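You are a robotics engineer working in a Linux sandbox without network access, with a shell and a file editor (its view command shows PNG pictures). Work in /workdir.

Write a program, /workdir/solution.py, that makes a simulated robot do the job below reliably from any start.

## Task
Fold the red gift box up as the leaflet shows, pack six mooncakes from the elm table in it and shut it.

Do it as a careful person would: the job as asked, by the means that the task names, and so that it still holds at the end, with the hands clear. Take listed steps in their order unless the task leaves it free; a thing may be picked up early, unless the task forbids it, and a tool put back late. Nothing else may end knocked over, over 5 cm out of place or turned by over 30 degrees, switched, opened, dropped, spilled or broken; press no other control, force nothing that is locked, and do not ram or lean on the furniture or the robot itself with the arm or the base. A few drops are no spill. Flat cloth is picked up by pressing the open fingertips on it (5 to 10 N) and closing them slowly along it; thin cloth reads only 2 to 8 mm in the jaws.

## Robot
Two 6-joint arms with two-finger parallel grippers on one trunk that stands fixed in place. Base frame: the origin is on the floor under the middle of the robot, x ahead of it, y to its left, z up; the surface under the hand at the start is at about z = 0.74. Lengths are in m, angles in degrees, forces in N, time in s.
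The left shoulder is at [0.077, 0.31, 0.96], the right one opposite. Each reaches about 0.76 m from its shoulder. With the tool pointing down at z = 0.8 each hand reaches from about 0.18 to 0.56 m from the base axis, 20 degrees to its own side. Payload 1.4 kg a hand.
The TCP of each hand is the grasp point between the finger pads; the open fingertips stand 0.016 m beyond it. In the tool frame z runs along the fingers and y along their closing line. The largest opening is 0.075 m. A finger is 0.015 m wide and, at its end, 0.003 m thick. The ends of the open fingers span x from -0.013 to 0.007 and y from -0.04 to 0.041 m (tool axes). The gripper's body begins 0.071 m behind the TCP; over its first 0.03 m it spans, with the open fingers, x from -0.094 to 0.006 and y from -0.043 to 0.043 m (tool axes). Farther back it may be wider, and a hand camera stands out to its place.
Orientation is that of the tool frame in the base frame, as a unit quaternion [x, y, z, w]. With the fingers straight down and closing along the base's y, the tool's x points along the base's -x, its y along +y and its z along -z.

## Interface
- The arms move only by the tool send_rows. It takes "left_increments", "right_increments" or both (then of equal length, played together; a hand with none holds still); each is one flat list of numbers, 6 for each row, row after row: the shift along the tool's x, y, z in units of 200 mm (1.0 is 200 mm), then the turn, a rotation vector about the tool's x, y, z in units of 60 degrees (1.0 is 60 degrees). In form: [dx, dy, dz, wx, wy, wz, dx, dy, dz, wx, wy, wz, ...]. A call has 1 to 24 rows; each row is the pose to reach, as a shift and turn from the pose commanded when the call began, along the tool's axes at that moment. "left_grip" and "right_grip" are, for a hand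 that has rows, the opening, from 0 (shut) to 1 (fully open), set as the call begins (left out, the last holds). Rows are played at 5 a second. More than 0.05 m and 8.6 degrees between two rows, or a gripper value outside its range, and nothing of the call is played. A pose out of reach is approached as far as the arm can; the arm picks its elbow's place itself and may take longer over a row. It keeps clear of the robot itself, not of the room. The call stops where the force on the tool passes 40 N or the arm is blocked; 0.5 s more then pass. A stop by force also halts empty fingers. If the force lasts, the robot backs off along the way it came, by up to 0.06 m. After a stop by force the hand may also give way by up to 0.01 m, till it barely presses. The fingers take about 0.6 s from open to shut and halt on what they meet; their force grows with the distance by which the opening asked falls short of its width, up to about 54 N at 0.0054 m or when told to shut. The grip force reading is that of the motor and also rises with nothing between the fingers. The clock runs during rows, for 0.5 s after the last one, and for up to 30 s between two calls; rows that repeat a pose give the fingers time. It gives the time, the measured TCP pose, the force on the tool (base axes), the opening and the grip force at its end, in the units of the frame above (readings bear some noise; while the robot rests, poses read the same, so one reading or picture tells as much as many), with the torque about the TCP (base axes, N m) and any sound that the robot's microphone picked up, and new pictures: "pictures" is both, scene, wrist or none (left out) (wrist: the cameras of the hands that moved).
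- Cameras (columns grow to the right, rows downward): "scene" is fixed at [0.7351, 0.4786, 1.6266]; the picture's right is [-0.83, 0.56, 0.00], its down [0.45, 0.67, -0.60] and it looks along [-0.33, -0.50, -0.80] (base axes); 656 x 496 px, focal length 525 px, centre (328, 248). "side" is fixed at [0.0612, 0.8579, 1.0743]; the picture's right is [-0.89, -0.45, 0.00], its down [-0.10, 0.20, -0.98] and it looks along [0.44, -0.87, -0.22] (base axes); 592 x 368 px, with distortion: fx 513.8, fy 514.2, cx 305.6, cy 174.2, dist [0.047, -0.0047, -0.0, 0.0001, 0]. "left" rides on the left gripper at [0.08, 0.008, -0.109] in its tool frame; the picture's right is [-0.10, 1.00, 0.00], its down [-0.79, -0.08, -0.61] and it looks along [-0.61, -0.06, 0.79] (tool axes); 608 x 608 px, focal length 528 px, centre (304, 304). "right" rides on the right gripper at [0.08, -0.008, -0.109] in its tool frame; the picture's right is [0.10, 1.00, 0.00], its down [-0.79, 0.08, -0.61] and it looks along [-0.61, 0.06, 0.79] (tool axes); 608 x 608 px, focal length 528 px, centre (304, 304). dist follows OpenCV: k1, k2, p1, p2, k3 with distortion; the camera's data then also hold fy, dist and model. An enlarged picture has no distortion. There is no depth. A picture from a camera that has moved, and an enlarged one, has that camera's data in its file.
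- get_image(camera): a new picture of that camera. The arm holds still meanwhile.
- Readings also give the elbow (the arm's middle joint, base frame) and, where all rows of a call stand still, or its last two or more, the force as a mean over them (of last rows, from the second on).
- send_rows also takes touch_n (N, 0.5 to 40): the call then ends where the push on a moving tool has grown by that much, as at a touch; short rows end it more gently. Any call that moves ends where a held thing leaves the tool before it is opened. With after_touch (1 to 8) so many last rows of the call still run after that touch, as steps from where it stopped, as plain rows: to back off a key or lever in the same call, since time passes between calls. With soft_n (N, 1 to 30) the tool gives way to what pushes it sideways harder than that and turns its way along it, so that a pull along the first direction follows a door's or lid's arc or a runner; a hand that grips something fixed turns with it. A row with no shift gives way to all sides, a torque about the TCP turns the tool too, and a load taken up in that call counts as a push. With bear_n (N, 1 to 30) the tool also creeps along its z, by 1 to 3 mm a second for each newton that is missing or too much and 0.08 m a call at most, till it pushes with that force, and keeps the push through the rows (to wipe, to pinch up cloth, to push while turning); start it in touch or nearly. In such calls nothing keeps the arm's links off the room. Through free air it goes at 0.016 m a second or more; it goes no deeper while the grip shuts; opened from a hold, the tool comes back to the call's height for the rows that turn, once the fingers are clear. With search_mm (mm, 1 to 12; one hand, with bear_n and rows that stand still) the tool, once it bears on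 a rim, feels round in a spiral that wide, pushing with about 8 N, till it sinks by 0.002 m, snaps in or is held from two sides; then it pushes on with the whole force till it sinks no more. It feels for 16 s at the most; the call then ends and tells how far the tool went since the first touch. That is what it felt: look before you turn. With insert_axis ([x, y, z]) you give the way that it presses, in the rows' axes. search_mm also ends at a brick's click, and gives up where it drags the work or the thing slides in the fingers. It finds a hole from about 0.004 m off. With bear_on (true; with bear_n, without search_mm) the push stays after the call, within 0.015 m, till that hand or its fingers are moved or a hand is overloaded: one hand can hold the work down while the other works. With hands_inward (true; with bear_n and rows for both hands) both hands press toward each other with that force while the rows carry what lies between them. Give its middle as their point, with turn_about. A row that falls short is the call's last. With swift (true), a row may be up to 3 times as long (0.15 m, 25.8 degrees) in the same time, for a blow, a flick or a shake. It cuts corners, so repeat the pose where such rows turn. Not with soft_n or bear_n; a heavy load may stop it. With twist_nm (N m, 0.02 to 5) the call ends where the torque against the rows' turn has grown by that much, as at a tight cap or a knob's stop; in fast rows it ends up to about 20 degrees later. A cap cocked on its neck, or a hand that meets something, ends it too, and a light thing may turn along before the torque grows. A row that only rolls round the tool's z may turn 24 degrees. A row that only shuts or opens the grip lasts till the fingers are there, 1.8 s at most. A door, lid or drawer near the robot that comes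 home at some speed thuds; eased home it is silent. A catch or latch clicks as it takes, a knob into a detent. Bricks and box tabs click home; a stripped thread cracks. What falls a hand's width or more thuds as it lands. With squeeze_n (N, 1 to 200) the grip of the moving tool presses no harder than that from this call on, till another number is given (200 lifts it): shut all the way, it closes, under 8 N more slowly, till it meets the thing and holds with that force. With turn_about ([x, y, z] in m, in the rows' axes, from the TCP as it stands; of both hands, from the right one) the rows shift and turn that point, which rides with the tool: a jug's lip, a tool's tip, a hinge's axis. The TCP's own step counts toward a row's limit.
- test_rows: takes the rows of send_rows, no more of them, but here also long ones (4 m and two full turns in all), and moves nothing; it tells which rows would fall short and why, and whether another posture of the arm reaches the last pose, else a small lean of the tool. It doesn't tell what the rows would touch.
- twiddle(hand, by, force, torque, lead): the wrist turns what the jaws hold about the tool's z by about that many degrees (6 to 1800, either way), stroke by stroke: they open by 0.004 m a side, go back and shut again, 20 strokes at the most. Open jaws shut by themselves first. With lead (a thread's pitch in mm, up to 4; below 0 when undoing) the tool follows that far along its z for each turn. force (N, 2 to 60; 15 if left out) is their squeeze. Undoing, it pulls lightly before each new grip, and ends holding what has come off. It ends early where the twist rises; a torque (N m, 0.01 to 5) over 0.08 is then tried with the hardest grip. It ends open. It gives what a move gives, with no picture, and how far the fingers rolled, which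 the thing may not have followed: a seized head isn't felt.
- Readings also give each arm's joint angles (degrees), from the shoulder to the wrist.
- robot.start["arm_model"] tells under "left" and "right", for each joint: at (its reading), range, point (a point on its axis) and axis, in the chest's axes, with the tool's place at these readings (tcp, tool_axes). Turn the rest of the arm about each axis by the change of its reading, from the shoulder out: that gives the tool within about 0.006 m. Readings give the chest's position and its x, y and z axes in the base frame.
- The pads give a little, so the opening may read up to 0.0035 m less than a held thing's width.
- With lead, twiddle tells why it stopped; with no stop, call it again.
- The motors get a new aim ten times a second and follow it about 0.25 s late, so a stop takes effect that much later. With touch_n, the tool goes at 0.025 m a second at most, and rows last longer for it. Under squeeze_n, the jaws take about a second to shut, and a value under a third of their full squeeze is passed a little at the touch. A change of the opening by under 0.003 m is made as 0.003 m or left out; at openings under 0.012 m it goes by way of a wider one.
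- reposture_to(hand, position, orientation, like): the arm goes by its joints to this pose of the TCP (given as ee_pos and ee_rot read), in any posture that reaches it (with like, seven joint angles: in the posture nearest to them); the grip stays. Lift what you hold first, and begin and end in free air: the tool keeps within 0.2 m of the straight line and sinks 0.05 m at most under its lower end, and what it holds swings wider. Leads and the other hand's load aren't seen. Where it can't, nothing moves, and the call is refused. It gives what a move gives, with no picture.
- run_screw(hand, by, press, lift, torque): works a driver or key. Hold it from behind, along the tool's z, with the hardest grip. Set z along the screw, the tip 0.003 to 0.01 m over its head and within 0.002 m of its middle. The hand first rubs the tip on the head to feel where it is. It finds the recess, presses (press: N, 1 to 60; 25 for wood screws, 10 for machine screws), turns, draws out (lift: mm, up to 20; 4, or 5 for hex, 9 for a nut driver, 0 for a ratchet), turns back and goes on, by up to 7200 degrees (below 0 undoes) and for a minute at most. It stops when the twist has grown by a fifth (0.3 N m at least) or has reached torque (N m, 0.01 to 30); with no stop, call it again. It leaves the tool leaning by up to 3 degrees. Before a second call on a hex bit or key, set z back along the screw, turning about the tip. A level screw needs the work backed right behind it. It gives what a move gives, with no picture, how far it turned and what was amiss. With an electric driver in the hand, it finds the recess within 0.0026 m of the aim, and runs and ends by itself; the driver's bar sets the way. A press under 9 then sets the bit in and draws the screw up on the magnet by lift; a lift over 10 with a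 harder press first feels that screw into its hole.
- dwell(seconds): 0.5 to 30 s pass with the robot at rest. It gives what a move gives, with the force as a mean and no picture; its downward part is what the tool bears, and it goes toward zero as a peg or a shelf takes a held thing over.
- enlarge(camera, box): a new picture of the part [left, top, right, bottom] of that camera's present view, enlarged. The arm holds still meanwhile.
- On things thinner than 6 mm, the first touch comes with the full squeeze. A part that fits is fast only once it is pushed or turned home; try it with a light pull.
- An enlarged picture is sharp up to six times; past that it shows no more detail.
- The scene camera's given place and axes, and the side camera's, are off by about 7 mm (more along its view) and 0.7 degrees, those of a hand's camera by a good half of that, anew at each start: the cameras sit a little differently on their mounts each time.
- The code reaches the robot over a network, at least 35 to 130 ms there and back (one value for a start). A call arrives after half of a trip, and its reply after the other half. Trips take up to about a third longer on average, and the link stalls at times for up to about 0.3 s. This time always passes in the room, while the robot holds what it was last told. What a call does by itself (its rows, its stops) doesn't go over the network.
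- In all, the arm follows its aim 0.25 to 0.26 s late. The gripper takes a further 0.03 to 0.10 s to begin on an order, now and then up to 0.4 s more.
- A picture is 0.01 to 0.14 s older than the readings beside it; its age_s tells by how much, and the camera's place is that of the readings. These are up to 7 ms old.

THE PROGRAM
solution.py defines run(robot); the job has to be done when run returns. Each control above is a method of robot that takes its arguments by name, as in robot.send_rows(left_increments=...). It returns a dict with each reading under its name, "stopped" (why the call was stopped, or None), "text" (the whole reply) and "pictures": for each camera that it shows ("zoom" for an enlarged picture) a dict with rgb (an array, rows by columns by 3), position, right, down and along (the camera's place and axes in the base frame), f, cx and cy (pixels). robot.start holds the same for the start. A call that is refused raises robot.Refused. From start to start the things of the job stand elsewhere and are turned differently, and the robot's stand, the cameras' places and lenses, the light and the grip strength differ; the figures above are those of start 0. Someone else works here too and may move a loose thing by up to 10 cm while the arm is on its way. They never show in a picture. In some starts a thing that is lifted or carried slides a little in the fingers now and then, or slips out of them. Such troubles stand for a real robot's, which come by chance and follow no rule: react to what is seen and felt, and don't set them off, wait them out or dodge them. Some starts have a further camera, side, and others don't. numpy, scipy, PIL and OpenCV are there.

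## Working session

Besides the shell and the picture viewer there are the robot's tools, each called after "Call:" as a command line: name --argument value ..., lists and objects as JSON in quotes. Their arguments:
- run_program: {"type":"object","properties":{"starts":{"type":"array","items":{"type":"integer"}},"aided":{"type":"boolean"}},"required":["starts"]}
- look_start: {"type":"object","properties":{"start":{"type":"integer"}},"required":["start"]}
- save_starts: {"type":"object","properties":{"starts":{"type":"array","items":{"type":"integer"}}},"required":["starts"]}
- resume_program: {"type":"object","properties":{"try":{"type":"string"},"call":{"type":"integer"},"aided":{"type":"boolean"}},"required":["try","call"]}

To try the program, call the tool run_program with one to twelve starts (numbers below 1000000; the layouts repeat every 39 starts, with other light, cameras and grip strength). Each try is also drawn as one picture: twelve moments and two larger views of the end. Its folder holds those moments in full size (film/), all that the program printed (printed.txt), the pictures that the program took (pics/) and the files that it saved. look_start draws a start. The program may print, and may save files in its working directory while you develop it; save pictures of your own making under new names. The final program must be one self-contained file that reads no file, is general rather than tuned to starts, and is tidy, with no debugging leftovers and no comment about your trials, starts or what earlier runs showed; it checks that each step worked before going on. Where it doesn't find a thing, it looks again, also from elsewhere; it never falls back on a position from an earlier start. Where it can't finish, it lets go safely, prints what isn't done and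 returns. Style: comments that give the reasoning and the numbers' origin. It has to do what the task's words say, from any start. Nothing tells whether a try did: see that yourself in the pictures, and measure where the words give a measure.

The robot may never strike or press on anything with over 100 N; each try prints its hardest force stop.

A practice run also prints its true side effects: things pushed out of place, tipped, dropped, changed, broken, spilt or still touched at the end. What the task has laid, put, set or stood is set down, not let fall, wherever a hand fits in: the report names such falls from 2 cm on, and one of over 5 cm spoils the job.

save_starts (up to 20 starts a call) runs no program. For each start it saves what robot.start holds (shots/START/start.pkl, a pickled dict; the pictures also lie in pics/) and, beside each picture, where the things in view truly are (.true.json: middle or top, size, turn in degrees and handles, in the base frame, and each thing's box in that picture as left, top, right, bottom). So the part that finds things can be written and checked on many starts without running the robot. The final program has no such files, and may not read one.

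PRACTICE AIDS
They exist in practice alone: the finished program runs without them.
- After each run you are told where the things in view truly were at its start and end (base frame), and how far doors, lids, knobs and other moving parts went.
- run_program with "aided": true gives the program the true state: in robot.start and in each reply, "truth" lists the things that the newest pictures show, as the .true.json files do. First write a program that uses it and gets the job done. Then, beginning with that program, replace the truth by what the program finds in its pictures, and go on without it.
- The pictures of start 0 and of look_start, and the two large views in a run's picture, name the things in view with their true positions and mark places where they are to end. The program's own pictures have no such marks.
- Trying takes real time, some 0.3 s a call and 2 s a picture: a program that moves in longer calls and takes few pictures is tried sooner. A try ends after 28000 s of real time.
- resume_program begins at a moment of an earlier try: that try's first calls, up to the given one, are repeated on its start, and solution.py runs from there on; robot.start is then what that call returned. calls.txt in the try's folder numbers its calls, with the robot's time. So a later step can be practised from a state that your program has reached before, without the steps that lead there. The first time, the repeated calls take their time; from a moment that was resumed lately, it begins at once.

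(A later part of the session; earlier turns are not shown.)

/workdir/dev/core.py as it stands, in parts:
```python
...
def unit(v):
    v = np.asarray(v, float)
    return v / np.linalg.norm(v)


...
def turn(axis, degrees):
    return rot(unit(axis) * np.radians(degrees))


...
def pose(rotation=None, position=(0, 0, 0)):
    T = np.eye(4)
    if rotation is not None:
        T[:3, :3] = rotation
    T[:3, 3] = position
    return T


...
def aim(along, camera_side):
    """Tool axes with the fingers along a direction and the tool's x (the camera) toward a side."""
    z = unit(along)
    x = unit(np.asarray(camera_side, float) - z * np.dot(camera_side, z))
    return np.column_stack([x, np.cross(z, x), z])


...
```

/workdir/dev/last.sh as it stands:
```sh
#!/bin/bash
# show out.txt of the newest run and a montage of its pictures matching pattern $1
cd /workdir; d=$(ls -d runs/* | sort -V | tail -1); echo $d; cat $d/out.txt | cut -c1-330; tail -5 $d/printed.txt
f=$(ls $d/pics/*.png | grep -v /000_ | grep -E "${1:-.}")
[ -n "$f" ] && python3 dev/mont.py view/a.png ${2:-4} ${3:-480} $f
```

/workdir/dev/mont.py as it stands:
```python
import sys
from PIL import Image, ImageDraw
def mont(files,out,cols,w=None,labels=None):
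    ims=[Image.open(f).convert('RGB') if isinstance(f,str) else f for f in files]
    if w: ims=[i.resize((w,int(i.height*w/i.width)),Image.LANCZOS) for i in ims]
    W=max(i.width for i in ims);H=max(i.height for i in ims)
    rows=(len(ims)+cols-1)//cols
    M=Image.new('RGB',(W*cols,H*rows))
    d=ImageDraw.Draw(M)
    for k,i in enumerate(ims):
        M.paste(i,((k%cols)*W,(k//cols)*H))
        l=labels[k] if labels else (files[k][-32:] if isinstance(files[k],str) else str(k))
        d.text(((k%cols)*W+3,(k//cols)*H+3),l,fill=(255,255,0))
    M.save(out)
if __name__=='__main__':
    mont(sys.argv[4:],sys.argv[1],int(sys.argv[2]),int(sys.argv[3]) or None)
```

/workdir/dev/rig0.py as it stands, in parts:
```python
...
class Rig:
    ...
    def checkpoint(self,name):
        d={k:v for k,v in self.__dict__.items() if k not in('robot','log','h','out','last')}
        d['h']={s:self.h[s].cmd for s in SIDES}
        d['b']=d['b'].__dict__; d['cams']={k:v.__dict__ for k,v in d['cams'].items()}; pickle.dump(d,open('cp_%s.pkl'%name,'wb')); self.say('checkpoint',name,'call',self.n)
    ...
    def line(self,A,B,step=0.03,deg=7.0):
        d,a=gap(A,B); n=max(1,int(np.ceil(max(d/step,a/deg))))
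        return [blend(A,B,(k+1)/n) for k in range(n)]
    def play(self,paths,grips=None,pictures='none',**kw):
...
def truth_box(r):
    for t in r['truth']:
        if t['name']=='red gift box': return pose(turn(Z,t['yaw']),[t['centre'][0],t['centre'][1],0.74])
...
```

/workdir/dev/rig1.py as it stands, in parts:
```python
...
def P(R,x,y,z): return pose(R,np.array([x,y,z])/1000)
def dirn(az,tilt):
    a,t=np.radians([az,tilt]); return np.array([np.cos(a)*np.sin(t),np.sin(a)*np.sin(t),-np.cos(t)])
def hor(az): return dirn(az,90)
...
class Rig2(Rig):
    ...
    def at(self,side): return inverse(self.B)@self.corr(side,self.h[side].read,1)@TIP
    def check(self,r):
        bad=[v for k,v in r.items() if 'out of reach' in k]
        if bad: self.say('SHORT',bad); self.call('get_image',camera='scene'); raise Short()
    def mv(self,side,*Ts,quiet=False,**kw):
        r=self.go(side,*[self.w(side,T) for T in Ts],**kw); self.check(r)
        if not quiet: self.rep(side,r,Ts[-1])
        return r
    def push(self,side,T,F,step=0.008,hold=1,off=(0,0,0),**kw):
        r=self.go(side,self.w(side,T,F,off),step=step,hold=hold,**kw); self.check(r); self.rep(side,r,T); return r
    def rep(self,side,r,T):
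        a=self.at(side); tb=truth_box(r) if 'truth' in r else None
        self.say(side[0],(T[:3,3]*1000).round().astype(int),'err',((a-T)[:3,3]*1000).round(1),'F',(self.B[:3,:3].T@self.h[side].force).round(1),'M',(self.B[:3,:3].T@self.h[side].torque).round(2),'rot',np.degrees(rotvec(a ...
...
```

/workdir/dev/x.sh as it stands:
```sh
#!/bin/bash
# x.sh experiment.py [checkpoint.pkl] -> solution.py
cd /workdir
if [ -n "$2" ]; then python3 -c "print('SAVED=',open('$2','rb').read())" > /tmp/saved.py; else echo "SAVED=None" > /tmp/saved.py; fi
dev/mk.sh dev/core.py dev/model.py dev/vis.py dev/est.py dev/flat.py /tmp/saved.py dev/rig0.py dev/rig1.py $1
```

Call:
resume_program --try "021_start32" --call 17 --aided true

```text
start 32: the program ran to its end; ended at 54 s after 21 calls; force stops 0; side effects: cake box is still touched; picture: runs/022_start32/film.png
truly, at the start (base frame, m): red gift box middle [0.422, 0.037, 0.741], turned -179.0 degrees; mooncake middle [0.487, -0.297, 0.753], turned -10.0 degrees; red gift box inside top [0.422, 0.035, 0.743], turned -179.0 degrees; mooncake middle [0.638, -0.2, 0.753], turned 44.0 degrees; mooncake middle [0.501, 0.286, 0.753], turned -73.0 degrees; mooncake middle [0.642, 0.145, 0.753], turned 20.0 degrees; mooncake middle [0.407, -0.313, 0.753], turned -39.0 degrees; mooncake middle [0.353, 0.274, 0.753], turned -104.0 degrees; red gift box right lid wing middle [0.317, -0.152, 0.741], turned to 0.0 degrees (shut 90.0, open 0.0); red gift box right back ear middle [0.306, -0.059, 0.741], turned to 0.0 degrees (shut 90.0, open 0.0); red gift box lid middle [0.425, -0.147, 0.741], turned to 0.0 degrees (shut 90.0, open 0.0); red gift box back wall middle [0.423, -0.058, 0.741], turned to -0.0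 degrees (shut 90.0, open 0.0); red gift box right side middle [0.305, 0.035, 0.741], turned to 0.0 degrees (shut 90.0, open 0.0); red gift box lid flap middle [0.426, -0.233, 0.741], turned to 0.0 degrees (shut 90.0, open 0.0); green lead middle [0.393, 0.445, 0.742]; wide green plug middle [0.372, 0.559, 0.744], turned -107.0 degrees
truly, at the end (base frame, m): red gift box middle [0.422, 0.037, 0.741], turned -179.0 degrees; mooncake middle [0.487, -0.297, 0.753], turned -10.0 degrees; red gift box inside top [0.422, 0.035, 0.743], turned -179.0 degrees; mooncake middle [0.638, -0.2, 0.753], turned 44.0 degrees; mooncake middle [0.501, 0.286, 0.753], turned -73.0 degrees; mooncake middle [0.642, 0.145, 0.753], turned 20.0 degrees; mooncake middle [0.407, -0.313, 0.753], turned -39.0 degrees; mooncake middle [0.353, 0.274, 0.753], turned -104.0 degrees; red gift box front wall middle [0.421, 0.132, 0.742], turned to 0.1 degrees (shut 90.0, open 0.0); red gift box wall top middle [0.42, 0.156, 0.742], turned to -0.2 degrees (shut 90.0, open 0.0); red gift box back wall middle [0.424, -0.058, 0.742], turned to 0.0 degrees (shut 90.0, open 0.0); red gift box inner wall middle [0.42, 0.179, 0.742], turned to 0.1 degrees (shut 90.0, open 0.0); red gift box left front ear middle [0.537, 0.135, 0.742], turned to 0.0 degrees (shut 90.0, open 0.0); red gift box right side middle [0.305, 0.035, 0.742], turned to 0.0 degrees (shut 90.0, open 0.0); red gift box left side middle [0.539, 0.039, 0.742], turned to 0.0 degrees (shut 90.0, open 0.0); red gift box right back ear middle [0.307, -0.059, 0.742], turned to 0.0 degrees (shut 90.0, open 0.0)
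truly, parts that move: red gift box right lid wing turns from 90 (shut) to 0 (open) degrees: 0 at the start, 0 to 0 on the way, 0 at the end; red gift box right back ear turns from 90 (shut) to 0 (open) degrees: 0 at the start, 0 to 0 on the way, 0 at the end; red gift box lid turns from 90 (shut) to 0 (open) degrees: 0 at the start, 0 to 0 on the way, -0 at the end; red gift box back wall turns from 90 (shut) to 0 (open) degrees: -0 at the start, -0 to -0 on the way, 0 at the end; red gift box right side turns from 90 (shut) to 0 (open) degrees: 0 at the start, 0 to 0 on the way, 0 at the end; red gift box lid flap turns from 90 (shut) to 0 (open) degrees: 0 at the start, 0 to 0 on the way, 0 at the end; red gift box right front ear turns from 90 (shut) to 0 (open) degrees: 0 at the start, 0 to 0 on the way, -0 at the end; red gift box left side turns from 90 (shut) to 0 (open) degrees: 0 at the start, 0 to 0 on the way, 0 at the end
```

```bash
cd /workdir && dev/last.sh . 4 400
```

```text
runs/022_start32
19 l [0, -125, 1] err [1.6, 4.4, 0.9] F [0.5, -7.2, 0.3] M [0.06, -0.0, 0.09] rot [0.4, -0.2, -0.5] w 75.0 0.2  box [0, 1] 0 0
21 l [0, -124, 4] err [1.5, 4.0, 0.2] F [0.1, -5.8, 0.3] M [-0.03, 0.05, 0.05] rot [-0.3, 0.1, -0.6] w 75.0 0.3 {'wall top': 1, 'front wall': 1} box [0, 1] 0 0
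23 l [0, -124, 7] err [1.4, 3.8, 0.8] F [0.3, -7.0, -0.3] M [-0.08, 0.05, 0.04] rot [-0.4, 0.1, -1.2] w 75.0 0.1 {'wall top': 2, 'inner wall': 1, 'front wall': 4} box [0, 1] 0 0
25 l [0, -124, 11] err [1.7, 3.9, 1.3] F [0.7, -6.0, -0.7] M [-0.07, 0.02, 0.04] rot [-0.4, -0.0, -1.2] w 75.0 0.2 {'wall top': 4, 'inner wall': 3, 'front wall': 6} box [0, 1] 0 0
27 l [0, -123, 14] err [1.6, 3.9, 1.5] F [0.8, -6.1, -0.5] M [-0.04, 0.05, 0.02] rot [-0.2, 0.1, -1.0] w 75.0 0.0 {'wall top': 5, 'inner wall': 4, 'front wall': 8} box [0, 1] 0 0
29 l [0, -122, 18] err [1.8, 4.0, 1.8] F [4.0, -6.8, 0.8] M [0.01, 0.02, 0.04] rot [-0.1, 0.2, -1.2] w 75.0 0.2 {'wall top': 6, 'inner wall': 5, 'front wall': 10} box [0, 1] 0 0
31 l [0, -121, 21] err [1.4, 4.3, 2.2] F [-1.5, -5.0, -0.2] M [-0.05, -0.01, -0.01] rot [0.0, -0.1, -0.8] w 75.0 0.0 {'wall top': 8, 'inner wall': 6, 'front wall': 12} box [0, 1] 0 0
33 l [0, -120, 25] err [1.7, 3.9, 0.9] F [3.3, -8.5, -0.2] M [0.04, 0.03, -0.07] rot [0.1, 0.0, -0.7] w 75.0 0.1 {'inner wall': 7, 'wall top': 9, 'front wall': 13} box [0, 1] 0 0
35 l [0, -117, 29] err [-2.7, 30.7, 2.8] F [1.5, -0.2, 0.1] M [-0.05, -0.01, -0.04] rot [4.6, 1.8, -1.7] w 75.0 0.0  box [0, 1] 0 0
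37 l [0, -115, 33] err [-3.8, 31.4, -2.8] F [3.3, -2.1, 0.6] M [-0.0, -0.02, -0.06] rot [5.7, 1.6, -0.5] w 75.0 0.1  box [0, 1] 0 0
```

View /workdir/view/a.png

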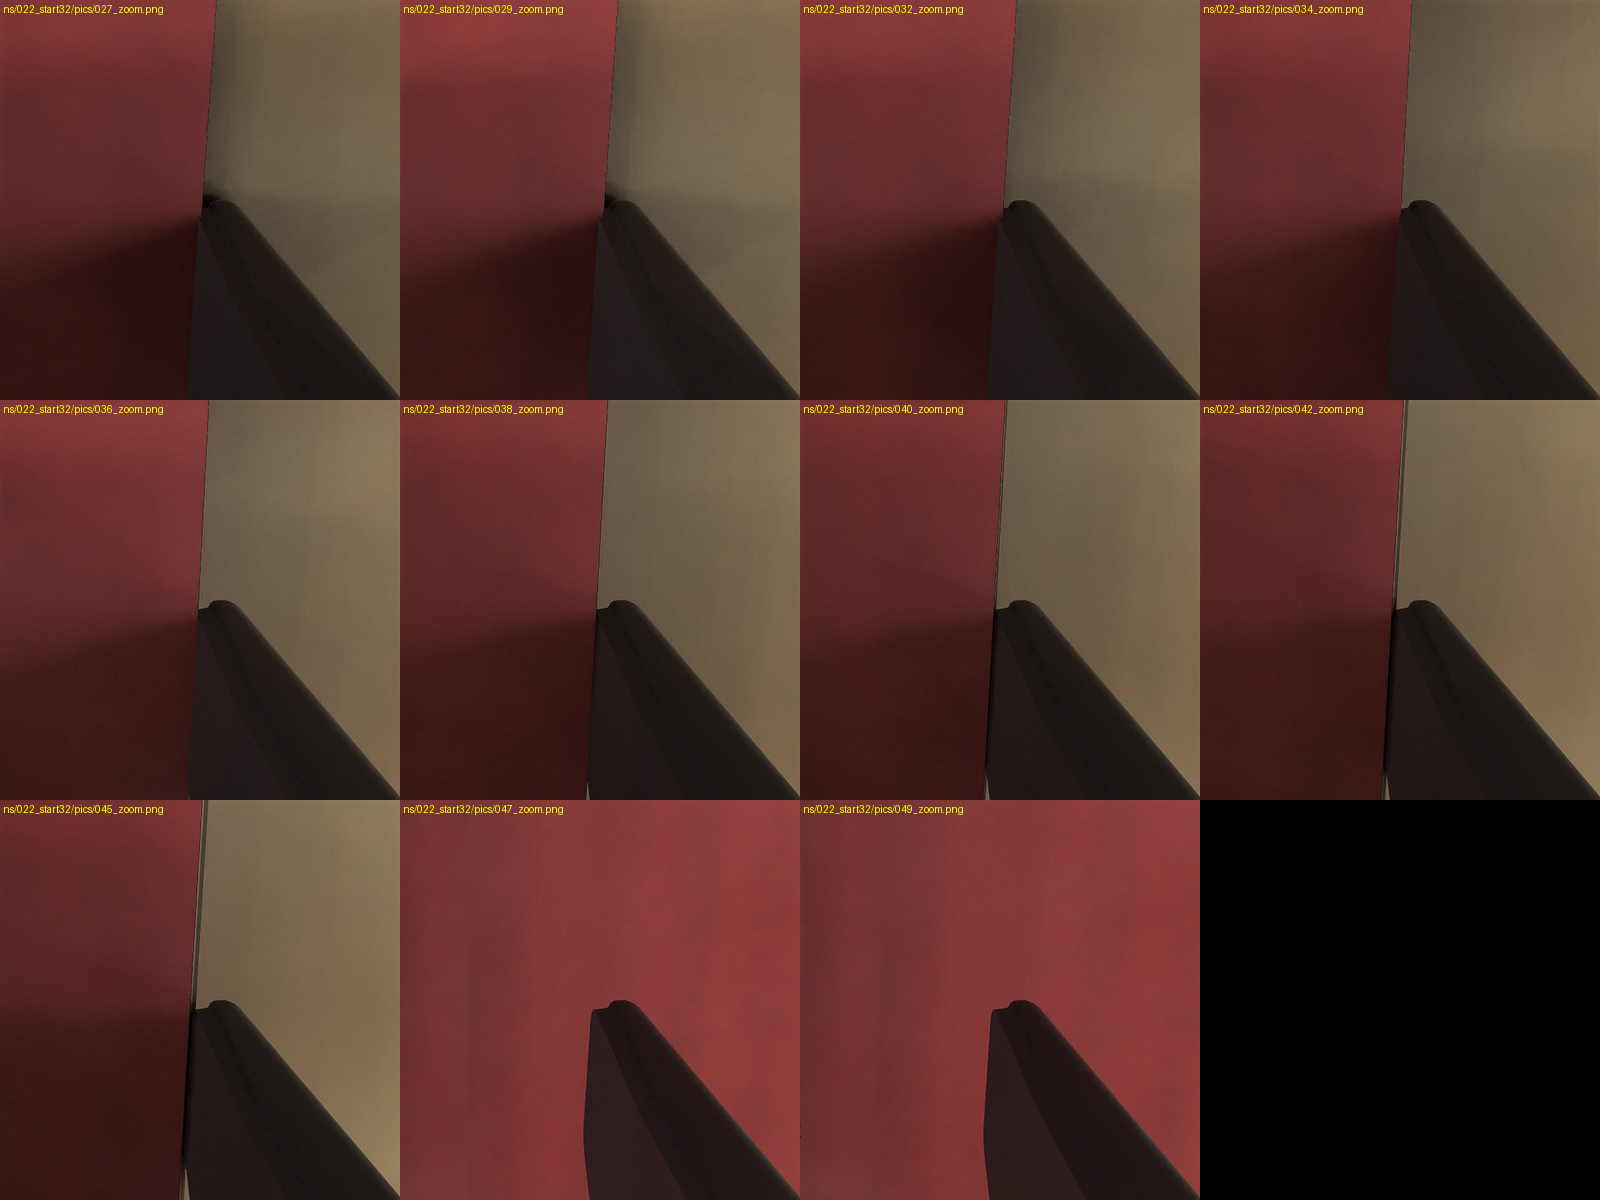

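```bash
cd /workdir && cat > dev/e11.py <<'E'
def work(g):
    R0=aim(dirn(90,2),hor(0)); sgn=np.sign(R0[1,1]); off=np.array([0,-sgn*0.0375,0])
    def F(y,z,a=0): return P(turn(-X,a)@R0,0,y,z)@pose(None,-off)
    z0=(g.at('left')@pose(None,off))[2,3]*1000
    f=9
    g.push('left',F(-162,z0,5),(0,f,-3),off=off,hold=0)
    for a in (5,10,15,20,25,30,36,42):
        r=np.radians(a); t=min(1.0,a/15); ff=f if a<30 else 6
        T=F(-74-88*np.cos(r),z0+88*np.sin(r),5+a+min(0.45*a,10))
        r=g.push('left',T,(0,ff*np.cos(r)-t*np.sin(r),-ff*np.sin(r)+t*np.cos(r)),off=off,hold=0,pictures='both' if a in (30,42) else 'none')
    g.checkpoint('b')
    g.mv('left',F(-150,70,50),F(-180,70,30),hold=1,pictures='both')
    g.mv('left',F(-180,70,30),hold=20)
    g.checkpoint('c')
E
dev/x.sh dev/e11.py runs/021_start32/cp_a.pkl
```

```text
(no output)
```

Call:
resume_program --try "021_start32" --call 17 --aided true

```text
start 32: the program ran to its end; ended at 52 s after 8 calls; force stops 0; side effects: cake box is still touched; picture: runs/023_start32/film.png
truly, at the start (base frame, m): red gift box middle [0.422, 0.037, 0.741], turned -179.0 degrees; mooncake middle [0.487, -0.297, 0.753], turned -10.0 degrees; red gift box inside top [0.422, 0.035, 0.743], turned -179.0 degrees; mooncake middle [0.638, -0.2, 0.753], turned 44.0 degrees; mooncake middle [0.501, 0.286, 0.753], turned -73.0 degrees; mooncake middle [0.642, 0.145, 0.753], turned 20.0 degrees; mooncake middle [0.407, -0.313, 0.753], turned -39.0 degrees; mooncake middle [0.353, 0.274, 0.753], turned -104.0 degrees; red gift box right lid wing middle [0.317, -0.152, 0.741], turned to 0.0 degrees (shut 90.0, open 0.0); red gift box right back ear middle [0.306, -0.059, 0.741], turned to 0.0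 degrees (shut 90.0, open 0.0); red gift box lid middle [0.425, -0.147, 0.741], turned to 0.0 degrees (shut 90.0, open 0.0); red gift box back wall middle [0.423, -0.058, 0.741], turned to -0.0 degrees (shut 90.0, open 0.0); red gift box right side middle [0.305, 0.035, 0.741], turned to 0.0 degrees (shut 90.0, open 0.0); red gift box lid flap middle [0.426, -0.233, 0.741], turned to 0.0 degrees (shut 90.0, open 0.0); green lead middle [0.393, 0.445, 0.742]; wide green plug middle [0.372, 0.559, 0.744], turned -107.0 degrees
truly, at the end (base frame, m): red gift box middle [0.422, 0.037, 0.741], turned -179.0 degrees; mooncake middle [0.487, -0.297, 0.753], turned -10.0 degrees; red gift box inside top [0.422, 0.035, 0.743], turned -179.0 degrees; mooncake middle [0.638, -0.2, 0.753], turned 44.0 degrees; mooncake middle [0.501, 0.286, 0.753], turned -73.0 degrees; mooncake middle [0.642, 0.145, 0.753], turned 20.0 degrees; mooncake middle [0.407, -0.313, 0.753], turned -39.0 degrees; mooncake middle [0.353, 0.274, 0.753], turned -104.0 degrees; red gift box front wall middle [0.421, 0.132, 0.741], turned to -0.0 degrees (shut 90.0, open 0.0); red gift box wall top middle [0.42, 0.156, 0.742], turned to 0.6 degrees (shut 90.0, open 0.0); red gift box back wall middle [0.424, -0.058, 0.741], turned to 0.0 degrees (shut 90.0, open 0.0); red gift box inner wall middle [0.42, 0.179, 0.742], turned to 0.8 degrees (shut 90.0, open 0.0); red gift box left front ear middle [0.537, 0.135, 0.742], turned to -0.0 degrees (shut 90.0, open 0.0); red gift box right side middle [0.305, 0.035, 0.741], turned to 0.0 degrees (shut 90.0, open 0.0); red gift box left side middle [0.539, 0.039, 0.741], turned to 0.0 degrees (shut 90.0, open 0.0); red gift box right front ear middle [0.304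, 0.132, 0.742], turned to -0.0 degrees (shut 90.0, open 0.0)
truly, parts that move: red gift box right lid wing turns from 90 (shut) to 0 (open) degrees: 0 at the start, 0 to 0 on the way, 0 at the end; red gift box right back ear turns from 90 (shut) to 0 (open) degrees: 0 at the start, 0 to 0 on the way, 0 at the end; red gift box lid turns from 90 (shut) to 0 (open) degrees: 0 at the start, 0 to 0 on the way, 0 at the end; red gift box back wall turns from 90 (shut) to 0 (open) degrees: -0 at the start, -0 to -0 on the way, 0 at the end; red gift box right side turns from 90 (shut) to 0 (open) degrees: 0 at the start, 0 to 0 on the way, 0 at the end; red gift box lid flap turns from 90 (shut) to 0 (open) degrees: 0 at the start, 0 to 0 on the way, 0 at the end; red gift box wall top turns from 90 (shut) to 0 (open) degrees: 0 at the start, 0 to 2.9 on the way, 0.6 at the end; red gift box inner wall turns from 90 (shut) to 0 (open) degrees: -0 at the start, -0 to 2.3 on the way, 0.8 at the end
```

```bash
cd /workdir && dev/last.sh . 4 400
```

```text
runs/023_start32
18 l [0, -125, -2] err [1.5, 3.9, 7.1] F [1.9, -6.8, 5.0] M [0.16, 0.06, 0.07] rot [0.4, -0.4, -0.4] w 74.9 0.2 {'wall top': 3, 'inner wall': 2, 'front wall': 2} box [0, 1] 0 0
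19 l [0, -125, 1] err [-1.1, 20.3, 7.9] F [2.8, -1.5, -0.1] M [-0.04, 0.03, -0.04] rot [2.5, 1.5, -1.1] w 75.0 0.1 {'wall top': 1, 'inner wall': 1} box [0, 1] 0 0
20 l [0, -125, 4] err [-5.9, 32.5, 7.6] F [3.4, -2.9, 4.3] M [0.14, -0.05, -0.02] rot [5.4, 2.1, -1.1] w 74.9 0.0 {'wall top': 1, 'inner wall': 1} box [0, 1] 0 0
21 l [0, -125, 7] err [-5.7, 33.9, 9.2] F [-0.2, -0.2, 4.8] M [0.2, -0.01, -0.04] rot [5.8, 2.8, -1.1] w 74.8 0.2 {'wall top': 1, 'inner wall': 1} box [0, 1] 0 0
22 l [0, -125, 10] err [-4.8, 35.0, 10.6] F [2.9, -2.1, 6.9] M [0.2, -0.06, -0.03] rot [6.2, 2.7, -1.0] w 74.8 0.0 {'wall top': 1, 'inner wall': 1} box [0, 1] 0 0
23 l [0, -124, 14] err [-4.4, 35.2, 8.9] F [-2.6, 1.4, 4.2] M [0.12, -0.1, -0.04] rot [9.5, 2.5, 0.1] w 74.9 0.0 {'wall top': 1, 'inner wall': 1} box [0, 1] 0 0
24 SHORT ['row 1 (row 1: the arm would meet the other arm; short by 0.005 m and 3.0 degrees)']
```

```bash
cd /workdir && cat > dev/e11.py <<'E'
def work(g):
    R0=aim(dirn(90,2),hor(0)); sgn=np.sign(R0[1,1]); off=np.array([0,-sgn*0.0375,0])
    def F(y,z,a=0): return P(turn(-X,a)@R0,0,y,z)@pose(None,-off)
    z0=(g.at('left')@pose(None,off))[2,3]*1000
    f=9
    g.push('left',F(-162,z0,0),(0,f,-3),off=off,hold=0)
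    for a in (5,10,15,20,25,30,36,42):
        r=np.radians(a); t=min(1.0,a/15); ff=f if a<30 else 6
        T=F(-74-88*np.cos(r),z0+88*np.sin(r),min(a*0.95,30))
        r=g.push('left',T,(0,ff*np.cos(r)-t*np.sin(r),-ff*np.sin(r)+t*np.cos(r)),off=off,hold=0,pictures='both' if a in (30,42) else 'none')
    g.checkpoint('b')
    g.mv('left',F(-150,70,30),F(-180,70,30),hold=1,pictures='both')
    g.mv('left',F(-180,70,30),hold=20)
    g.checkpoint('c')
E
dev/x.sh dev/e11.py runs/021_start32/cp_a.pkl
```

```text
(no output)
```

Call:
resume_program --try "021_start32" --call 17 --aided true

```text
start 32: the program ran to its end; ended at 59 s after 11 calls; force stops 0; side effects: cake box is still touched; picture: runs/024_start32/film.png
truly, at the start (base frame, m): red gift box middle [0.422, 0.037, 0.741], turned -179.0 degrees; mooncake middle [0.487, -0.297, 0.753], turned -10.0 degrees; red gift box inside top [0.422, 0.035, 0.743], turned -179.0 degrees; mooncake middle [0.638, -0.2, 0.753], turned 44.0 degrees; mooncake middle [0.501, 0.286, 0.753], turned -73.0 degrees; mooncake middle [0.642, 0.145, 0.753], turned 20.0 degrees; mooncake middle [0.407, -0.313, 0.753], turned -39.0 degrees; mooncake middle [0.353, 0.274, 0.753], turned -104.0 degrees; red gift box right lid wing middle [0.317, -0.152, 0.741], turned to 0.0 degrees (shut 90.0, open 0.0); red gift box right back ear middle [0.306, -0.059, 0.741], turned to 0.0 degrees (shut 90.0, open 0.0); red gift box lid middle [0.425, -0.147, 0.741], turned to 0.0 degrees (shut 90.0, open 0.0); red gift box back wall middle [0.423, -0.058, 0.741], turned to -0.0 degrees (shut 90.0, open 0.0); red gift box right side middle [0.305, 0.035, 0.741], turned to 0.0 degrees (shut 90.0, open 0.0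); red gift box lid flap middle [0.426, -0.233, 0.741], turned to 0.0 degrees (shut 90.0, open 0.0); green lead middle [0.393, 0.445, 0.742]; wide green plug middle [0.372, 0.559, 0.744], turned -107.0 degrees
truly, at the end (base frame, m): red gift box middle [0.422, 0.037, 0.741], turned -179.0 degrees; mooncake middle [0.487, -0.297, 0.753], turned -10.0 degrees; red gift box inside top [0.422, 0.036, 0.743], turned -179.0 degrees; mooncake middle [0.638, -0.2, 0.753], turned 44.0 degrees; mooncake middle [0.501, 0.286, 0.753], turned -73.0 degrees; mooncake middle [0.642, 0.145, 0.753], turned 20.0 degrees; mooncake middle [0.407, -0.313, 0.753], turned -39.0 degrees; mooncake middle [0.353, 0.274, 0.753], turned -104.0 degrees; red gift box back wall middle [0.424, -0.057, 0.741], turned to 0.0 degrees (shut 90.0, open 0.0); red gift box inner wall middle [0.42, 0.179, 0.742], turned to 0.0 degrees (shut 90.0, open 0.0); red gift box wall top middle [0.42, 0.156, 0.742], turned to -0.2 degrees (shut 90.0, open 0.0); red gift box front wall middle [0.421, 0.132, 0.742], turned to 0.3 degrees (shut 90.0, open 0.0); red gift box right side middle [0.305, 0.036, 0.742], turned to 0.0 degrees (shut 90.0, open 0.0); red gift box left side middle [0.539, 0.039, 0.741], turned to 0.0 degrees (shut 90.0, open 0.0); red gift box right back ear middle [0.307, -0.059, 0.742], turned to 0.0 degrees (shut 90.0, open 0.0); red gift box left back ear middle [0.54, -0.055, 0.742], turned to 0.0 degrees (shut 90.0, open 0.0)
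truly, parts that move: red gift box right lid wing turns from 90 (shut) to 0 (open) degrees: 0 at the start, 0 to 0 on the way, 0 at the end; red gift box right back ear turns from 90 (shut) to 0 (open) degrees: 0 at the start, 0 to 0 on the way, 0 at the end; red gift box lid turns from 90 (shut) to 0 (open) degrees: 0 at the start, 0 to 0 on the way, 0 at the end; red gift box back wall turns from 90 (shut) to 0 (open) degrees: -0 at the start, -0 to -0 on the way, 0 at the end; red gift box right side turns from 90 (shut) to 0 (open) degrees: 0 at the start, 0 to 0 on the way, 0 at the end; red gift box lid flap turns from 90 (shut) to 0 (open) degrees: 0 at the start, 0 to 0 on the way, 0 at the end; red gift box wall top turns from 90 (shut) to 0 (open) degrees: 0 at the start, -0.2 to 8 on the way, -0.2 at the end; red gift box inner wall turns from 90 (shut) to 0 (open) degrees: -0 at the start, -0 to 6.8 on the way, 0 at the end
```

```bash
cd /workdir && dev/last.sh . 4 400
```

```text
runs/024_start32
18 l [0, -125, 1] err [1.5, 3.8, 0.7] F [0.5, -6.0, 1.4] M [0.03, 0.05, 0.04] rot [0.5, -0.2, -0.5] w 75.0 0.5  box [0, 1] 0 0
19 l [0, -124, 6] err [1.7, 3.2, 0.6] F [1.7, -6.0, -0.7] M [-0.08, 0.05, 0.02] rot [-0.3, 0.3, -1.1] w 75.0 0.0 {'wall top': 2, 'inner wall': 1, 'front wall': 4} box [0, 1] 0 0
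20 l [0, -123, 10] err [1.6, 3.5, 0.9] F [0.9, -6.6, -0.5] M [-0.03, 0.05, 0.03] rot [-0.1, 0.4, -1.0] w 75.0 0.0 {'wall top': 4, 'inner wall': 3, 'front wall': 7} box [0, 1] 0 0
21 l [0, -122, 15] err [1.7, 3.5, 0.9] F [-1.7, -3.8, -0.8] M [-0.03, 0.01, 0.05] rot [-0.1, -0.1, -1.1] w 75.0 0.2 {'wall top': 6, 'inner wall': 5, 'front wall': 10} box [0, 1] 0 0
22 l [0, -121, 19] err [1.7, 2.9, -1.5] F [3.4, -7.1, 0.9] M [-0.01, 0.01, -0.0] rot [-0.0, 0.2, -0.8] w 75.0 0.0 {'wall top': 8, 'inner wall': 7, 'front wall': 12} box [0, 1] 0 0
23 l [0, -119, 23] err [-0.1, 26.7, -6.3] F [-2.1, -0.3, 0.7] M [-0.12, -0.07, -0.09] rot [4.1, 1.3, -1.2] w 74.9 0.0  box [0, 1] 0 0
24 l [0, -117, 27] err [-3.6, 19.5, -5.7] F [-0.9, 0.9, -0.7] M [0.05, -0.01, -0.01] rot [3.8, 1.4, 0.1] w 75.0 0.0  box [0, 1] 0 0
25 l [0, -112, 34] err [-2.8, 19.4, -7.1] F [0.5, -1.3, 0.3] M [0.02, -0.06, -0.03] rot [3.8, 1.1, -0.1] w 75.0 0.1  box [0, 1] 0 0
26 l [0, -106, 41] err [-0.9, 17.6, -9.8] F [2.0, -2.7, -0.3] M [0.01, 0.02, -0.02] rot [3.3, 1.0, 0.4] w 75.0 0.0  box [0, 1] 0 0
26 checkpoint b call 26
27 l [0, -147, 52] err [0.8, -0.7, -2.0] F [-1.7, 0.5, -0.4] M [0.01, -0.01, -0.01] rot [0.1, -0.2, 0.0] w 75.0 0.0  box [0, 1] 0 0
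28 l [0, -147, 52] err [0.8, -0.7, -1.9] F [-1.0, 0.7, -0.4] M [0.03, 0.03, 0.02] rot [0.1, -0.2, 0.0] w 75.0 0.1  box [0, 1] 0 0
28 checkpoint c call 28
```

```bash
cd /workdir
cat > dev/e9.py <<'E'
def work(g):
    R0=aim(unit([0,0.15,-1]),hor(270)); sgn=np.sign(R0[0,1])
    XA=72; d=96.4-XA
    def F(al,w,z=0):
        R=turn(-Y,al)@R0
        return P(R,XA,-15,4.5+z)@pose(None,[0,sgn*w/2000,0])
    A=lambda w:np.array([0,-sgn*w/2000,0])
    g.mv('left',F(-2.4,72,100),F(-2.4,72,30),grip=72/75,quiet=True)
    g.mv('left',F(-2.4,72,4),quiet=True)
    g.push('left',F(-2.4,72),(0,0,-5))
    g.push('left',F(-2.4,72,-2),(0,0,-28),off=-A(10))
    g.checkpoint('a')
    g.push('left',F(-2.4,65.5,-2),(-5,0,-28),off=A(0),grip=0.5,squeeze_n=22,hold=3)
    for al in (2,6,10,14,18,22,26):
        th=np.radians(al+2.4)
        w=d*np.cos(th)+np.sqrt(41**2-(d*np.sin(th))**2)
        g.push('left',F(al,w,-2),(-5,0,-28),off=A(w),hold=0,pictures='wrist' if al in(14,26) else 'none')
    g.checkpoint('b')
    g.push('left',F(10,72,3),(0,0,0),grip=1,hold=3)
    g.mv('left',F(0,75,60),hold=3,pictures='both')
E
dev/x.sh dev/e9.py runs/009_start32/cp_cal.pkl
```

```text
(no output)
```

Call:
resume_program --try "009_start32" --call 10 --aided true

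```text
start 32: the program ran to its end; ended at 55 s after 14 calls; force stops 0; side effects: none; picture: runs/025_start32/film.png
truly, at the start (base frame, m): red gift box middle [0.422, 0.037, 0.741], turned -179.0 degrees; mooncake middle [0.487, -0.297, 0.753], turned -10.0 degrees; red gift box inside top [0.422, 0.035, 0.743], turned -179.0 degrees; mooncake middle [0.638, -0.2, 0.753], turned 44.0 degrees; mooncake middle [0.501, 0.286, 0.753], turned -73.0 degrees; mooncake middle [0.642, 0.145, 0.753], turned 20.0 degrees; mooncake middle [0.407, -0.313, 0.753], turned -39.0 degrees; mooncake middle [0.353, 0.274, 0.753], turned -104.0 degrees; red gift box right lid wing middle [0.317, -0.152, 0.741], turned to 0.0 degrees (shut 90.0, open 0.0); red gift box right back ear middle [0.306, -0.059, 0.741], turned to 0.0 degrees (shut 90.0, open 0.0); red gift box lid middle [0.425, -0.147, 0.741], turned to 0.0 degrees (shut 90.0, open 0.0); red gift box back wall middle [0.423, -0.058, 0.741], turned to -0.0 degrees (shut 90.0, open 0.0); red gift box right side middle [0.305, 0.035, 0.741], turned to 0.0 degrees (shut 90.0, open 0.0); red gift box lid flap middle [0.426, -0.233, 0.741], turned to 0.0 degrees (shut 90.0, open 0.0); green lead middle [0.393, 0.445, 0.742]; wide green plug middle [0.372, 0.559, 0.744], turned -107.0 degrees
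truly, at the end (base frame, m): red gift box middle [0.427, 0.036, 0.742], turned -180.0 degrees; mooncake middle [0.487, -0.297, 0.753], turned -10.0 degrees; red gift box inside top [0.427, 0.034, 0.743], turned -180.0 degrees; mooncake middle [0.638, -0.2, 0.753], turned 44.0 degrees; mooncake middle [0.501, 0.286, 0.753], turned -73.0 degrees; mooncake middle [0.642, 0.145, 0.753], turned 20.0 degrees; mooncake middle [0.407, -0.313, 0.753], turned -39.0 degrees; mooncake middle [0.353, 0.274, 0.753], turned -104.0 degrees; red gift box right side middle [0.31, 0.036, 0.745], turned to 9.3 degrees (shut 90.0, open 0.0); red gift box right front ear middle [0.31, 0.132, 0.745], turned to 0.0 degrees (shut 90.0, open 0.0); red gift box right back ear middle [0.31, -0.058, 0.745], turned to 0.0 degrees (shut 90.0, open 0.0); red gift box front wall middle [0.427, 0.131, 0.742], turned to 0.0 degrees (shut 90.0, open 0.0); red gift box wall top middle [0.427, 0.155, 0.742], turned to -0.0 degrees (shut 90.0, open 0.0); red gift box back wall middle [0.427, -0.059, 0.741], turned to -0.0 degrees (shut 90.0, open 0.0); red gift box inner wall middle [0.427, 0.178, 0.742], turned to -0.0 degrees (shut 90.0, open 0.0); red gift box right lid wing middle [0.319, -0.151, 0.742], turned to 0.0 degrees (shut 90.0, open 0.0)
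truly, parts that move: red gift box right lid wing turns from 90 (shut) to 0 (open) degrees: 0 at the start, 0 to 0 on the way, 0 at the end; red gift box right back ear turns from 90 (shut) to 0 (open) degrees: 0 at the start, 0 to 0 on the way, 0 at the end; red gift box lid turns from 90 (shut) to 0 (open) degrees: 0 at the start, 0 to 0 on the way, 0 at the end; red gift box back wall turns from 90 (shut) to 0 (open) degrees: -0 at the start, -0 to -0 on the way, -0 at the end; red gift box right side turns from 90 (shut) to 0 (open) degrees: 0 at the start, 0 to 29.9 on the way, 9.3 at the end; red gift box lid flap turns from 90 (shut) to 0 (open) degrees: 0 at the start, 0 to 0 on the way, 0 at the end; red gift box right front ear turns from 90 (shut) to 0 (open) degrees: 0 at the start, 0 to 0 on the way, 0 at the end; red gift box front wall turns from 90 (shut) to 0 (open) degrees: -0 at the start, -0 to -0 on the way, 0 at the end
```

```bash
cd /workdir && dev/last.sh . 4 400
```

```text
runs/025_start32
13 l [108, -15, 3] err [1.8, -2.0, 1.7] F [-0.5, 0.4, 6.3] M [-0.01, -0.18, 0.02] rot [-0.3, -0.2, -0.0] w 72.0 0.0  box [0, 1] 0 0
14 l [108, -15, 1] err [6.3, -4.0, -0.1] F [0.0, 1.2, 28.6] M [-0.15, -0.38, -0.02] rot [-0.8, -1.1, -0.2] w 71.8 0.1  box [0, 1] 0 0
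14 checkpoint a call 14
15 l [105, -15, 1] err [4.7, -4.5, 1.0] F [6.2, 1.7, 27.4] M [-0.15, 0.34, -0.02] rot [-1.2, -0.5, 0.1] w 64.3 17.9  box [2, 1] 0 0
16 l [105, -15, 4] err [6.8, -5.4, -0.2] F [5.6, 2.2, 27.4] M [-0.21, 0.86, -0.03] rot [-1.4, -0.6, -0.1] w 64.0 18.0 {'right side': 7} box [2, 1] 0 0
17 l [104, -15, 6] err [5.1, -4.3, 0.4] F [4.8, 2.3, 27.4] M [-0.12, 0.87, -0.09] rot [-1.7, -0.5, -0.2] w 63.6 18.6 {'right side': 13} box [2, 1] 0 0
18 l [104, -15, 8] err [4.3, -4.8, 0.6] F [3.7, 0.5, 28.7] M [-0.01, 0.81, -0.2] rot [-1.1, -0.7, -0.2] w 62.7 16.5 {'right side': 20} box [2, 1] 0 0
19 l [103, -15, 10] err [6.0, -4.9, -0.0] F [1.8, 2.8, 26.0] M [-0.14, 0.64, 0.02] rot [-1.0, -1.3, 0.0] w 57.5 12.2 {'right side': 26} box [2, 1] 0 0
20 l [102, -15, 12] err [8.9, -5.5, -0.9] F [3.0, 1.4, 24.3] M [-0.14, 0.56, -0.06] rot [-1.5, -2.0, 0.3] w 51.4 10.1 {'right side': 30} box [2, 1] 0 0
21 l [101, -15, 14] err [7.8, -5.3, -4.1] F [0.7, 1.8, 21.2] M [-0.1, 0.23, 0.03] rot [-1.3, -1.9, 1.1] w 36.8 0.0 {'right side': 9} box [3, 1] 0 0
22 l [99, -15, 16] err [8.0, -5.3, -4.5] F [2.4, 2.2, 21.6] M [-0.17, 0.22, -0.01] rot [-0.9, -2.3, 1.3] w 36.8 0.1 {'right side': 9} box [3, 1] 0 0
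22 checkpoint b call 22
23 l [107, -15, 14] err [5.3, -2.1, 0.1] F [-0.3, 0.9, 0.2] M [0.03, -0.0, 0.02] rot [-0.5, -1.4, 0.4] w 74.8 0.0 {'right side': 9} box [-5, 2] -1 0
24 l [109, -15, 64] err [-3.5, 0.7, -1.1] F [-1.2, 0.7, -0.4] M [-0.01, -0.02, 0.01] rot [0.2, -0.2, -0.0] w 74.8 0.0 {'right side': 9} box [-5, 2] -1 0
```

```bash
cd /workdir && cat > dev/e12.py <<'E'
def work(g):
    R0=aim(unit([0,0.15,-1]),hor(270))
    g.push('left',P(turn(-Y,10)@R0,107,-15,14),(0,0,0),grip=1,hold=3)
    r=g.mv('left',P(R0,109,-15,64),P(R0,120,-100,100),hold=1,pictures='both',grip=0)
    g.B=truth_box(r)
    RH=aim(dirn(255,42),hor(75))
    H=lambda z:P(RH,-50,20,z)
    g.mv('right',H(60),grip=0.0,quiet=True); g.mv('right',H(10),quiet=True); g.push('right',H(5),(0,0,-4)); g.push('right',H(5),(2,0,-20))
    R=aim(unit([-0.3,0.5,-1]),hor(270))
    F=lambda x,z:P(R,x,-35,z)
    g.mv('left',F(155,60),F(150,3),quiet=True)
    g.checkpoint('a')
    g.push('left',F(141,2),(-4,0,0))
    def tip(a):
        r=np.radians(a); return 96.4+41*np.cos(r)+4, 41*np.sin(r)-(5 if a<30 else 10)
    last=10
    for top in (45,60,75,90,105,120,135):
        path=[]
        for a in np.arange(last,top+1,5):
            r=np.radians(a); v=5; f=max(0,12-a/4)
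            path.append(g.w('left',F(*tip(a)),(-f*np.cos(r)-v*np.sin(r),0,min(0,-f*np.sin(r)+v*np.cos(r)))))
        r=g.play({'left':g.line(g.h['left'].cmd,path[0],0.01)+path+path[-1:]},pictures='wrist'); g.check(r); g.rep('left',r,F(*tip(top)))
        last=top-25; x,z=tip(last)
        r=g.mv('left',F(x+10,max(z-3,3)),step=0.01,hold=1)
    g.mv('left',F(x+10,z),hold=22,pictures='both')
    g.checkpoint('b')
E
dev/x.sh dev/e12.py runs/025_start32/cp_b.pkl
```

```text
(no output)
```

Call:
resume_program --try "025_start32" --call 22 --aided true

```text
start 32: the program ran to its end; ended at 111 s after 23 calls; force stops 0; side effects: cake box is still touched; picture: runs/026_start32/film.png
truly, at the start (base frame, m): red gift box middle [0.422, 0.037, 0.741], turned -179.0 degrees; mooncake middle [0.487, -0.297, 0.753], turned -10.0 degrees; red gift box inside top [0.422, 0.035, 0.743], turned -179.0 degrees; mooncake middle [0.638, -0.2, 0.753], turned 44.0 degrees; mooncake middle [0.501, 0.286, 0.753], turned -73.0 degrees; mooncake middle [0.642, 0.145, 0.753], turned 20.0 degrees; mooncake middle [0.407, -0.313, 0.753], turned -39.0 degrees; mooncake middle [0.353, 0.274, 0.753], turned -104.0 degrees; red gift box right lid wing middle [0.317, -0.152, 0.741], turned to 0.0 degrees (shut 90.0, open 0.0); red gift box right back ear middle [0.306, -0.059, 0.741], turned to 0.0 degrees (shut 90.0, open 0.0); red gift box lid middle [0.425, -0.147, 0.741], turned to 0.0 degrees (shut 90.0, open 0.0); red gift box back wall middle [0.423, -0.058, 0.741], turned to -0.0 degrees (shut 90.0, open 0.0); red gift box right side middle [0.305, 0.035, 0.741], turned to 0.0 degrees (shut 90.0, open 0.0); red gift box lid flap middle [0.426,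 -0.233, 0.741], turned to 0.0 degrees (shut 90.0, open 0.0); green lead middle [0.393, 0.445, 0.742]; wide green plug middle [0.372, 0.559, 0.744], turned -107.0 degrees
truly, at the end (base frame, m): red gift box middle [0.43, 0.041, 0.741], turned 178.0 degrees; mooncake middle [0.487, -0.297, 0.753], turned -10.0 degrees; red gift box inside top [0.43, 0.039, 0.743], turned 178.0 degrees; mooncake middle [0.638, -0.2, 0.753], turned 44.0 degrees; mooncake middle [0.501, 0.286, 0.753], turned -73.0 degrees; mooncake middle [0.642, 0.145, 0.753], turned 20.0 degrees; mooncake middle [0.407, -0.313, 0.753], turned -39.0 degrees; mooncake middle [0.353, 0.274, 0.753], turned -104.0 degrees; red gift box right side middle [0.314, 0.045, 0.746], turned to 11.4 degrees (shut 90.0, open 0.0); red gift box right front ear middle [0.318, 0.141, 0.746], turned to 0.0 degrees (shut 90.0, open 0.0); red gift box left side middle [0.548, 0.036, 0.742], turned to 0.0 degrees (shut 90.0, open 0.0); red gift box back wall middle [0.427, -0.054, 0.742], turned to 0.0 degrees (shut 90.0, open 0.0); red gift box left back ear middle [0.544, -0.058, 0.742], turned to 0.1 degrees (shut 90.0, open 0.0); red gift box front wall middle [0.434, 0.135, 0.742], turned to 0.0 degrees (shut 90.0, open 0.0); red gift box right back ear middle [0.311, -0.049, 0.746], turned to 0.0 degrees (shut 90.0, open 0.0); red gift box wall top middle [0.435, 0.159, 0.742], turned to -0.0 degrees (shut 90.0, open 0.0)
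truly, parts that move: red gift box right lid wing turns from 90 (shut) to 0 (open) degrees: 0 at the start, 0 to 0 on the way, 0 at the end; red gift box right back ear turns from 90 (shut) to 0 (open) degrees: 0 at the start, 0 to 0 on the way, 0 at the end; red gift box lid turns from 90 (shut) to 0 (open) degrees: 0 at the start, 0 to 0 on the way, -0 at the end; red gift box back wall turns from 90 (shut) to 0 (open) degrees: -0 at the start, -0 to -0 on the way, 0 at the end; red gift box right side turns from 90 (shut) to 0 (open) degrees: 0 at the start, 0 to 29.9 on the way, 11.4 at the end; red gift box lid flap turns from 90 (shut) to 0 (open) degrees: 0 at the start, 0 to 0 on the way, 0 at the end; red gift box right front ear turns from 90 (shut) to 0 (open) degrees: 0 at the start, 0 to 0 on the way, 0 at the end; red gift box front wall turns from 90 (shut) to 0 (open) degrees: -0 at the start, -0 to -0 on the way, 0 at the end
```

```bash
cd /workdir && dev/last.sh . 4 400 | sed 's/ M \[[^]]*\] rot \[[^]]*\]//'
```

```text
runs/026_start32
23 l [107, -15, 14] err [6.9, -2.9, 0.3] F [-0.5, 0.5, 1.0] w 74.8 0.0 {'right side': 9} box [-4, 2] -1 0
24 l [120, -100, 100] err [-0.2, -1.7, -1.3] F [0.6, 1.7, -0.7] w 44.7 0.0 {'right side': 9} box [-4, 2] -1 0
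27 r [-50, 20, 5] err [0.8, -1.0, 3.3] F [2.6, 1.8, 5.7] w 0.0 45.7 {'right side': 9} box [0, 0] 0 0
28 r [-50, 20, 5] err [5.0, 1.1, -1.7] F [1.8, 3.6, 22.1] w 0.0 45.9 {'right side': 9} box [0, 0] 0 0
29 checkpoint a call 29
30 l [141, -35, 2] err [-2.3, 1.7, 6.5] F [3.1, -0.6, 1.1] w 0.0 0.1 {'right side': 6} box [-1, 0] 0 0
31 l [129, -35, 19] err [6.7, 0.5, -2.9] F [3.2, -0.2, -0.1] w 0.0 0.2 {'right side': 17} box [-1, -1] 0 0
32 l [149, -35, 6] err [-0.9, 1.1, 2.3] F [-0.7, -0.2, -0.1] w 0.0 0.0 {'right side': 12} box [-1, -1] 0 0
33 l [121, -35, 26] err [9.5, -4.6, -6.4] F [3.2, -0.2, -2.4] w 0.0 0.1 {'right side': 20} box [-4, -4] -2 0
34 l [144, -35, 11] err [-1.6, 0.3, 2.6] F [-0.7, 1.1, -1.9] w 0.0 0.1 {'right side': 11} box [-4, -4] -2 0
35 l [111, -35, 30] err [-22.5, 5.2, 14.1] F [0.7, 0.2, 0.6] w 0.0 0.0 {'right side': 11} box [-4, -4] -2 0
36 l [137, -35, 18] err [-1.9, 0.4, 3.0] F [-0.1, -0.5, -0.6] w 0.0 0.0 {'right side': 11} box [-4, -4] -2 0
37 l [100, -35, 31] err [-23.2, 6.0, 15.2] F [0.9, -0.3, 0.6] w 0.0 0.1 {'right side': 11} box [-4, -4] -2 0
38 l [128, -35, 24] err [-0.1, -1.4, -0.4] F [-0.5, -0.9, -0.4] w 0.0 0.1 {'right side': 11} box [-4, -4] -2 0
39 l [90, -35, 30] err [-19.5, 2.3, 11.1] F [1.5, -0.8, 0.8] w 0.0 0.0 {'right side': 11} box [-4, -4] -2 0
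40 l [118, -35, 27] err [0.1, -1.5, -1.8] F [-0.3, 0.8, -0.2] w 0.0 0.1 {'right side': 11} box [-4, -4] -2 0
41 l [80, -35, 26] err [-14.7, -0.7, 5.6] F [1.0, -0.1, 1.1] w 0.0 0.1 {'right side': 11} box [-4, -4] -2 0
42 l [107, -35, 28] err [-0.2, 0.1, -0.1] F [0.1, 0.5, -0.1] w 0.0 0.1 {'right side': 11} box [-4, -5] -2 0
43 l [71, -35, 19] err [-7.0, -4.5, 0.9] F [-1.6, -0.5, 0.5] w 0.0 0.1 {'right side': 11} box [-4, -5] -2 0
44 l [96, -35, 26] err [-1.4, -0.7, -2.5] F [-0.6, -0.4, -0.3] w 0.0 0.2 {'right side': 11} box [-4, -5] -2 0
45 l [96, -35, 29] err [-0.4, -1.5, -1.5] F [-0.1, 0.0, -0.4] w 0.0 0.0 {'right side': 11} box [-4, -5] -2 0
45 checkpoint b call 45
```

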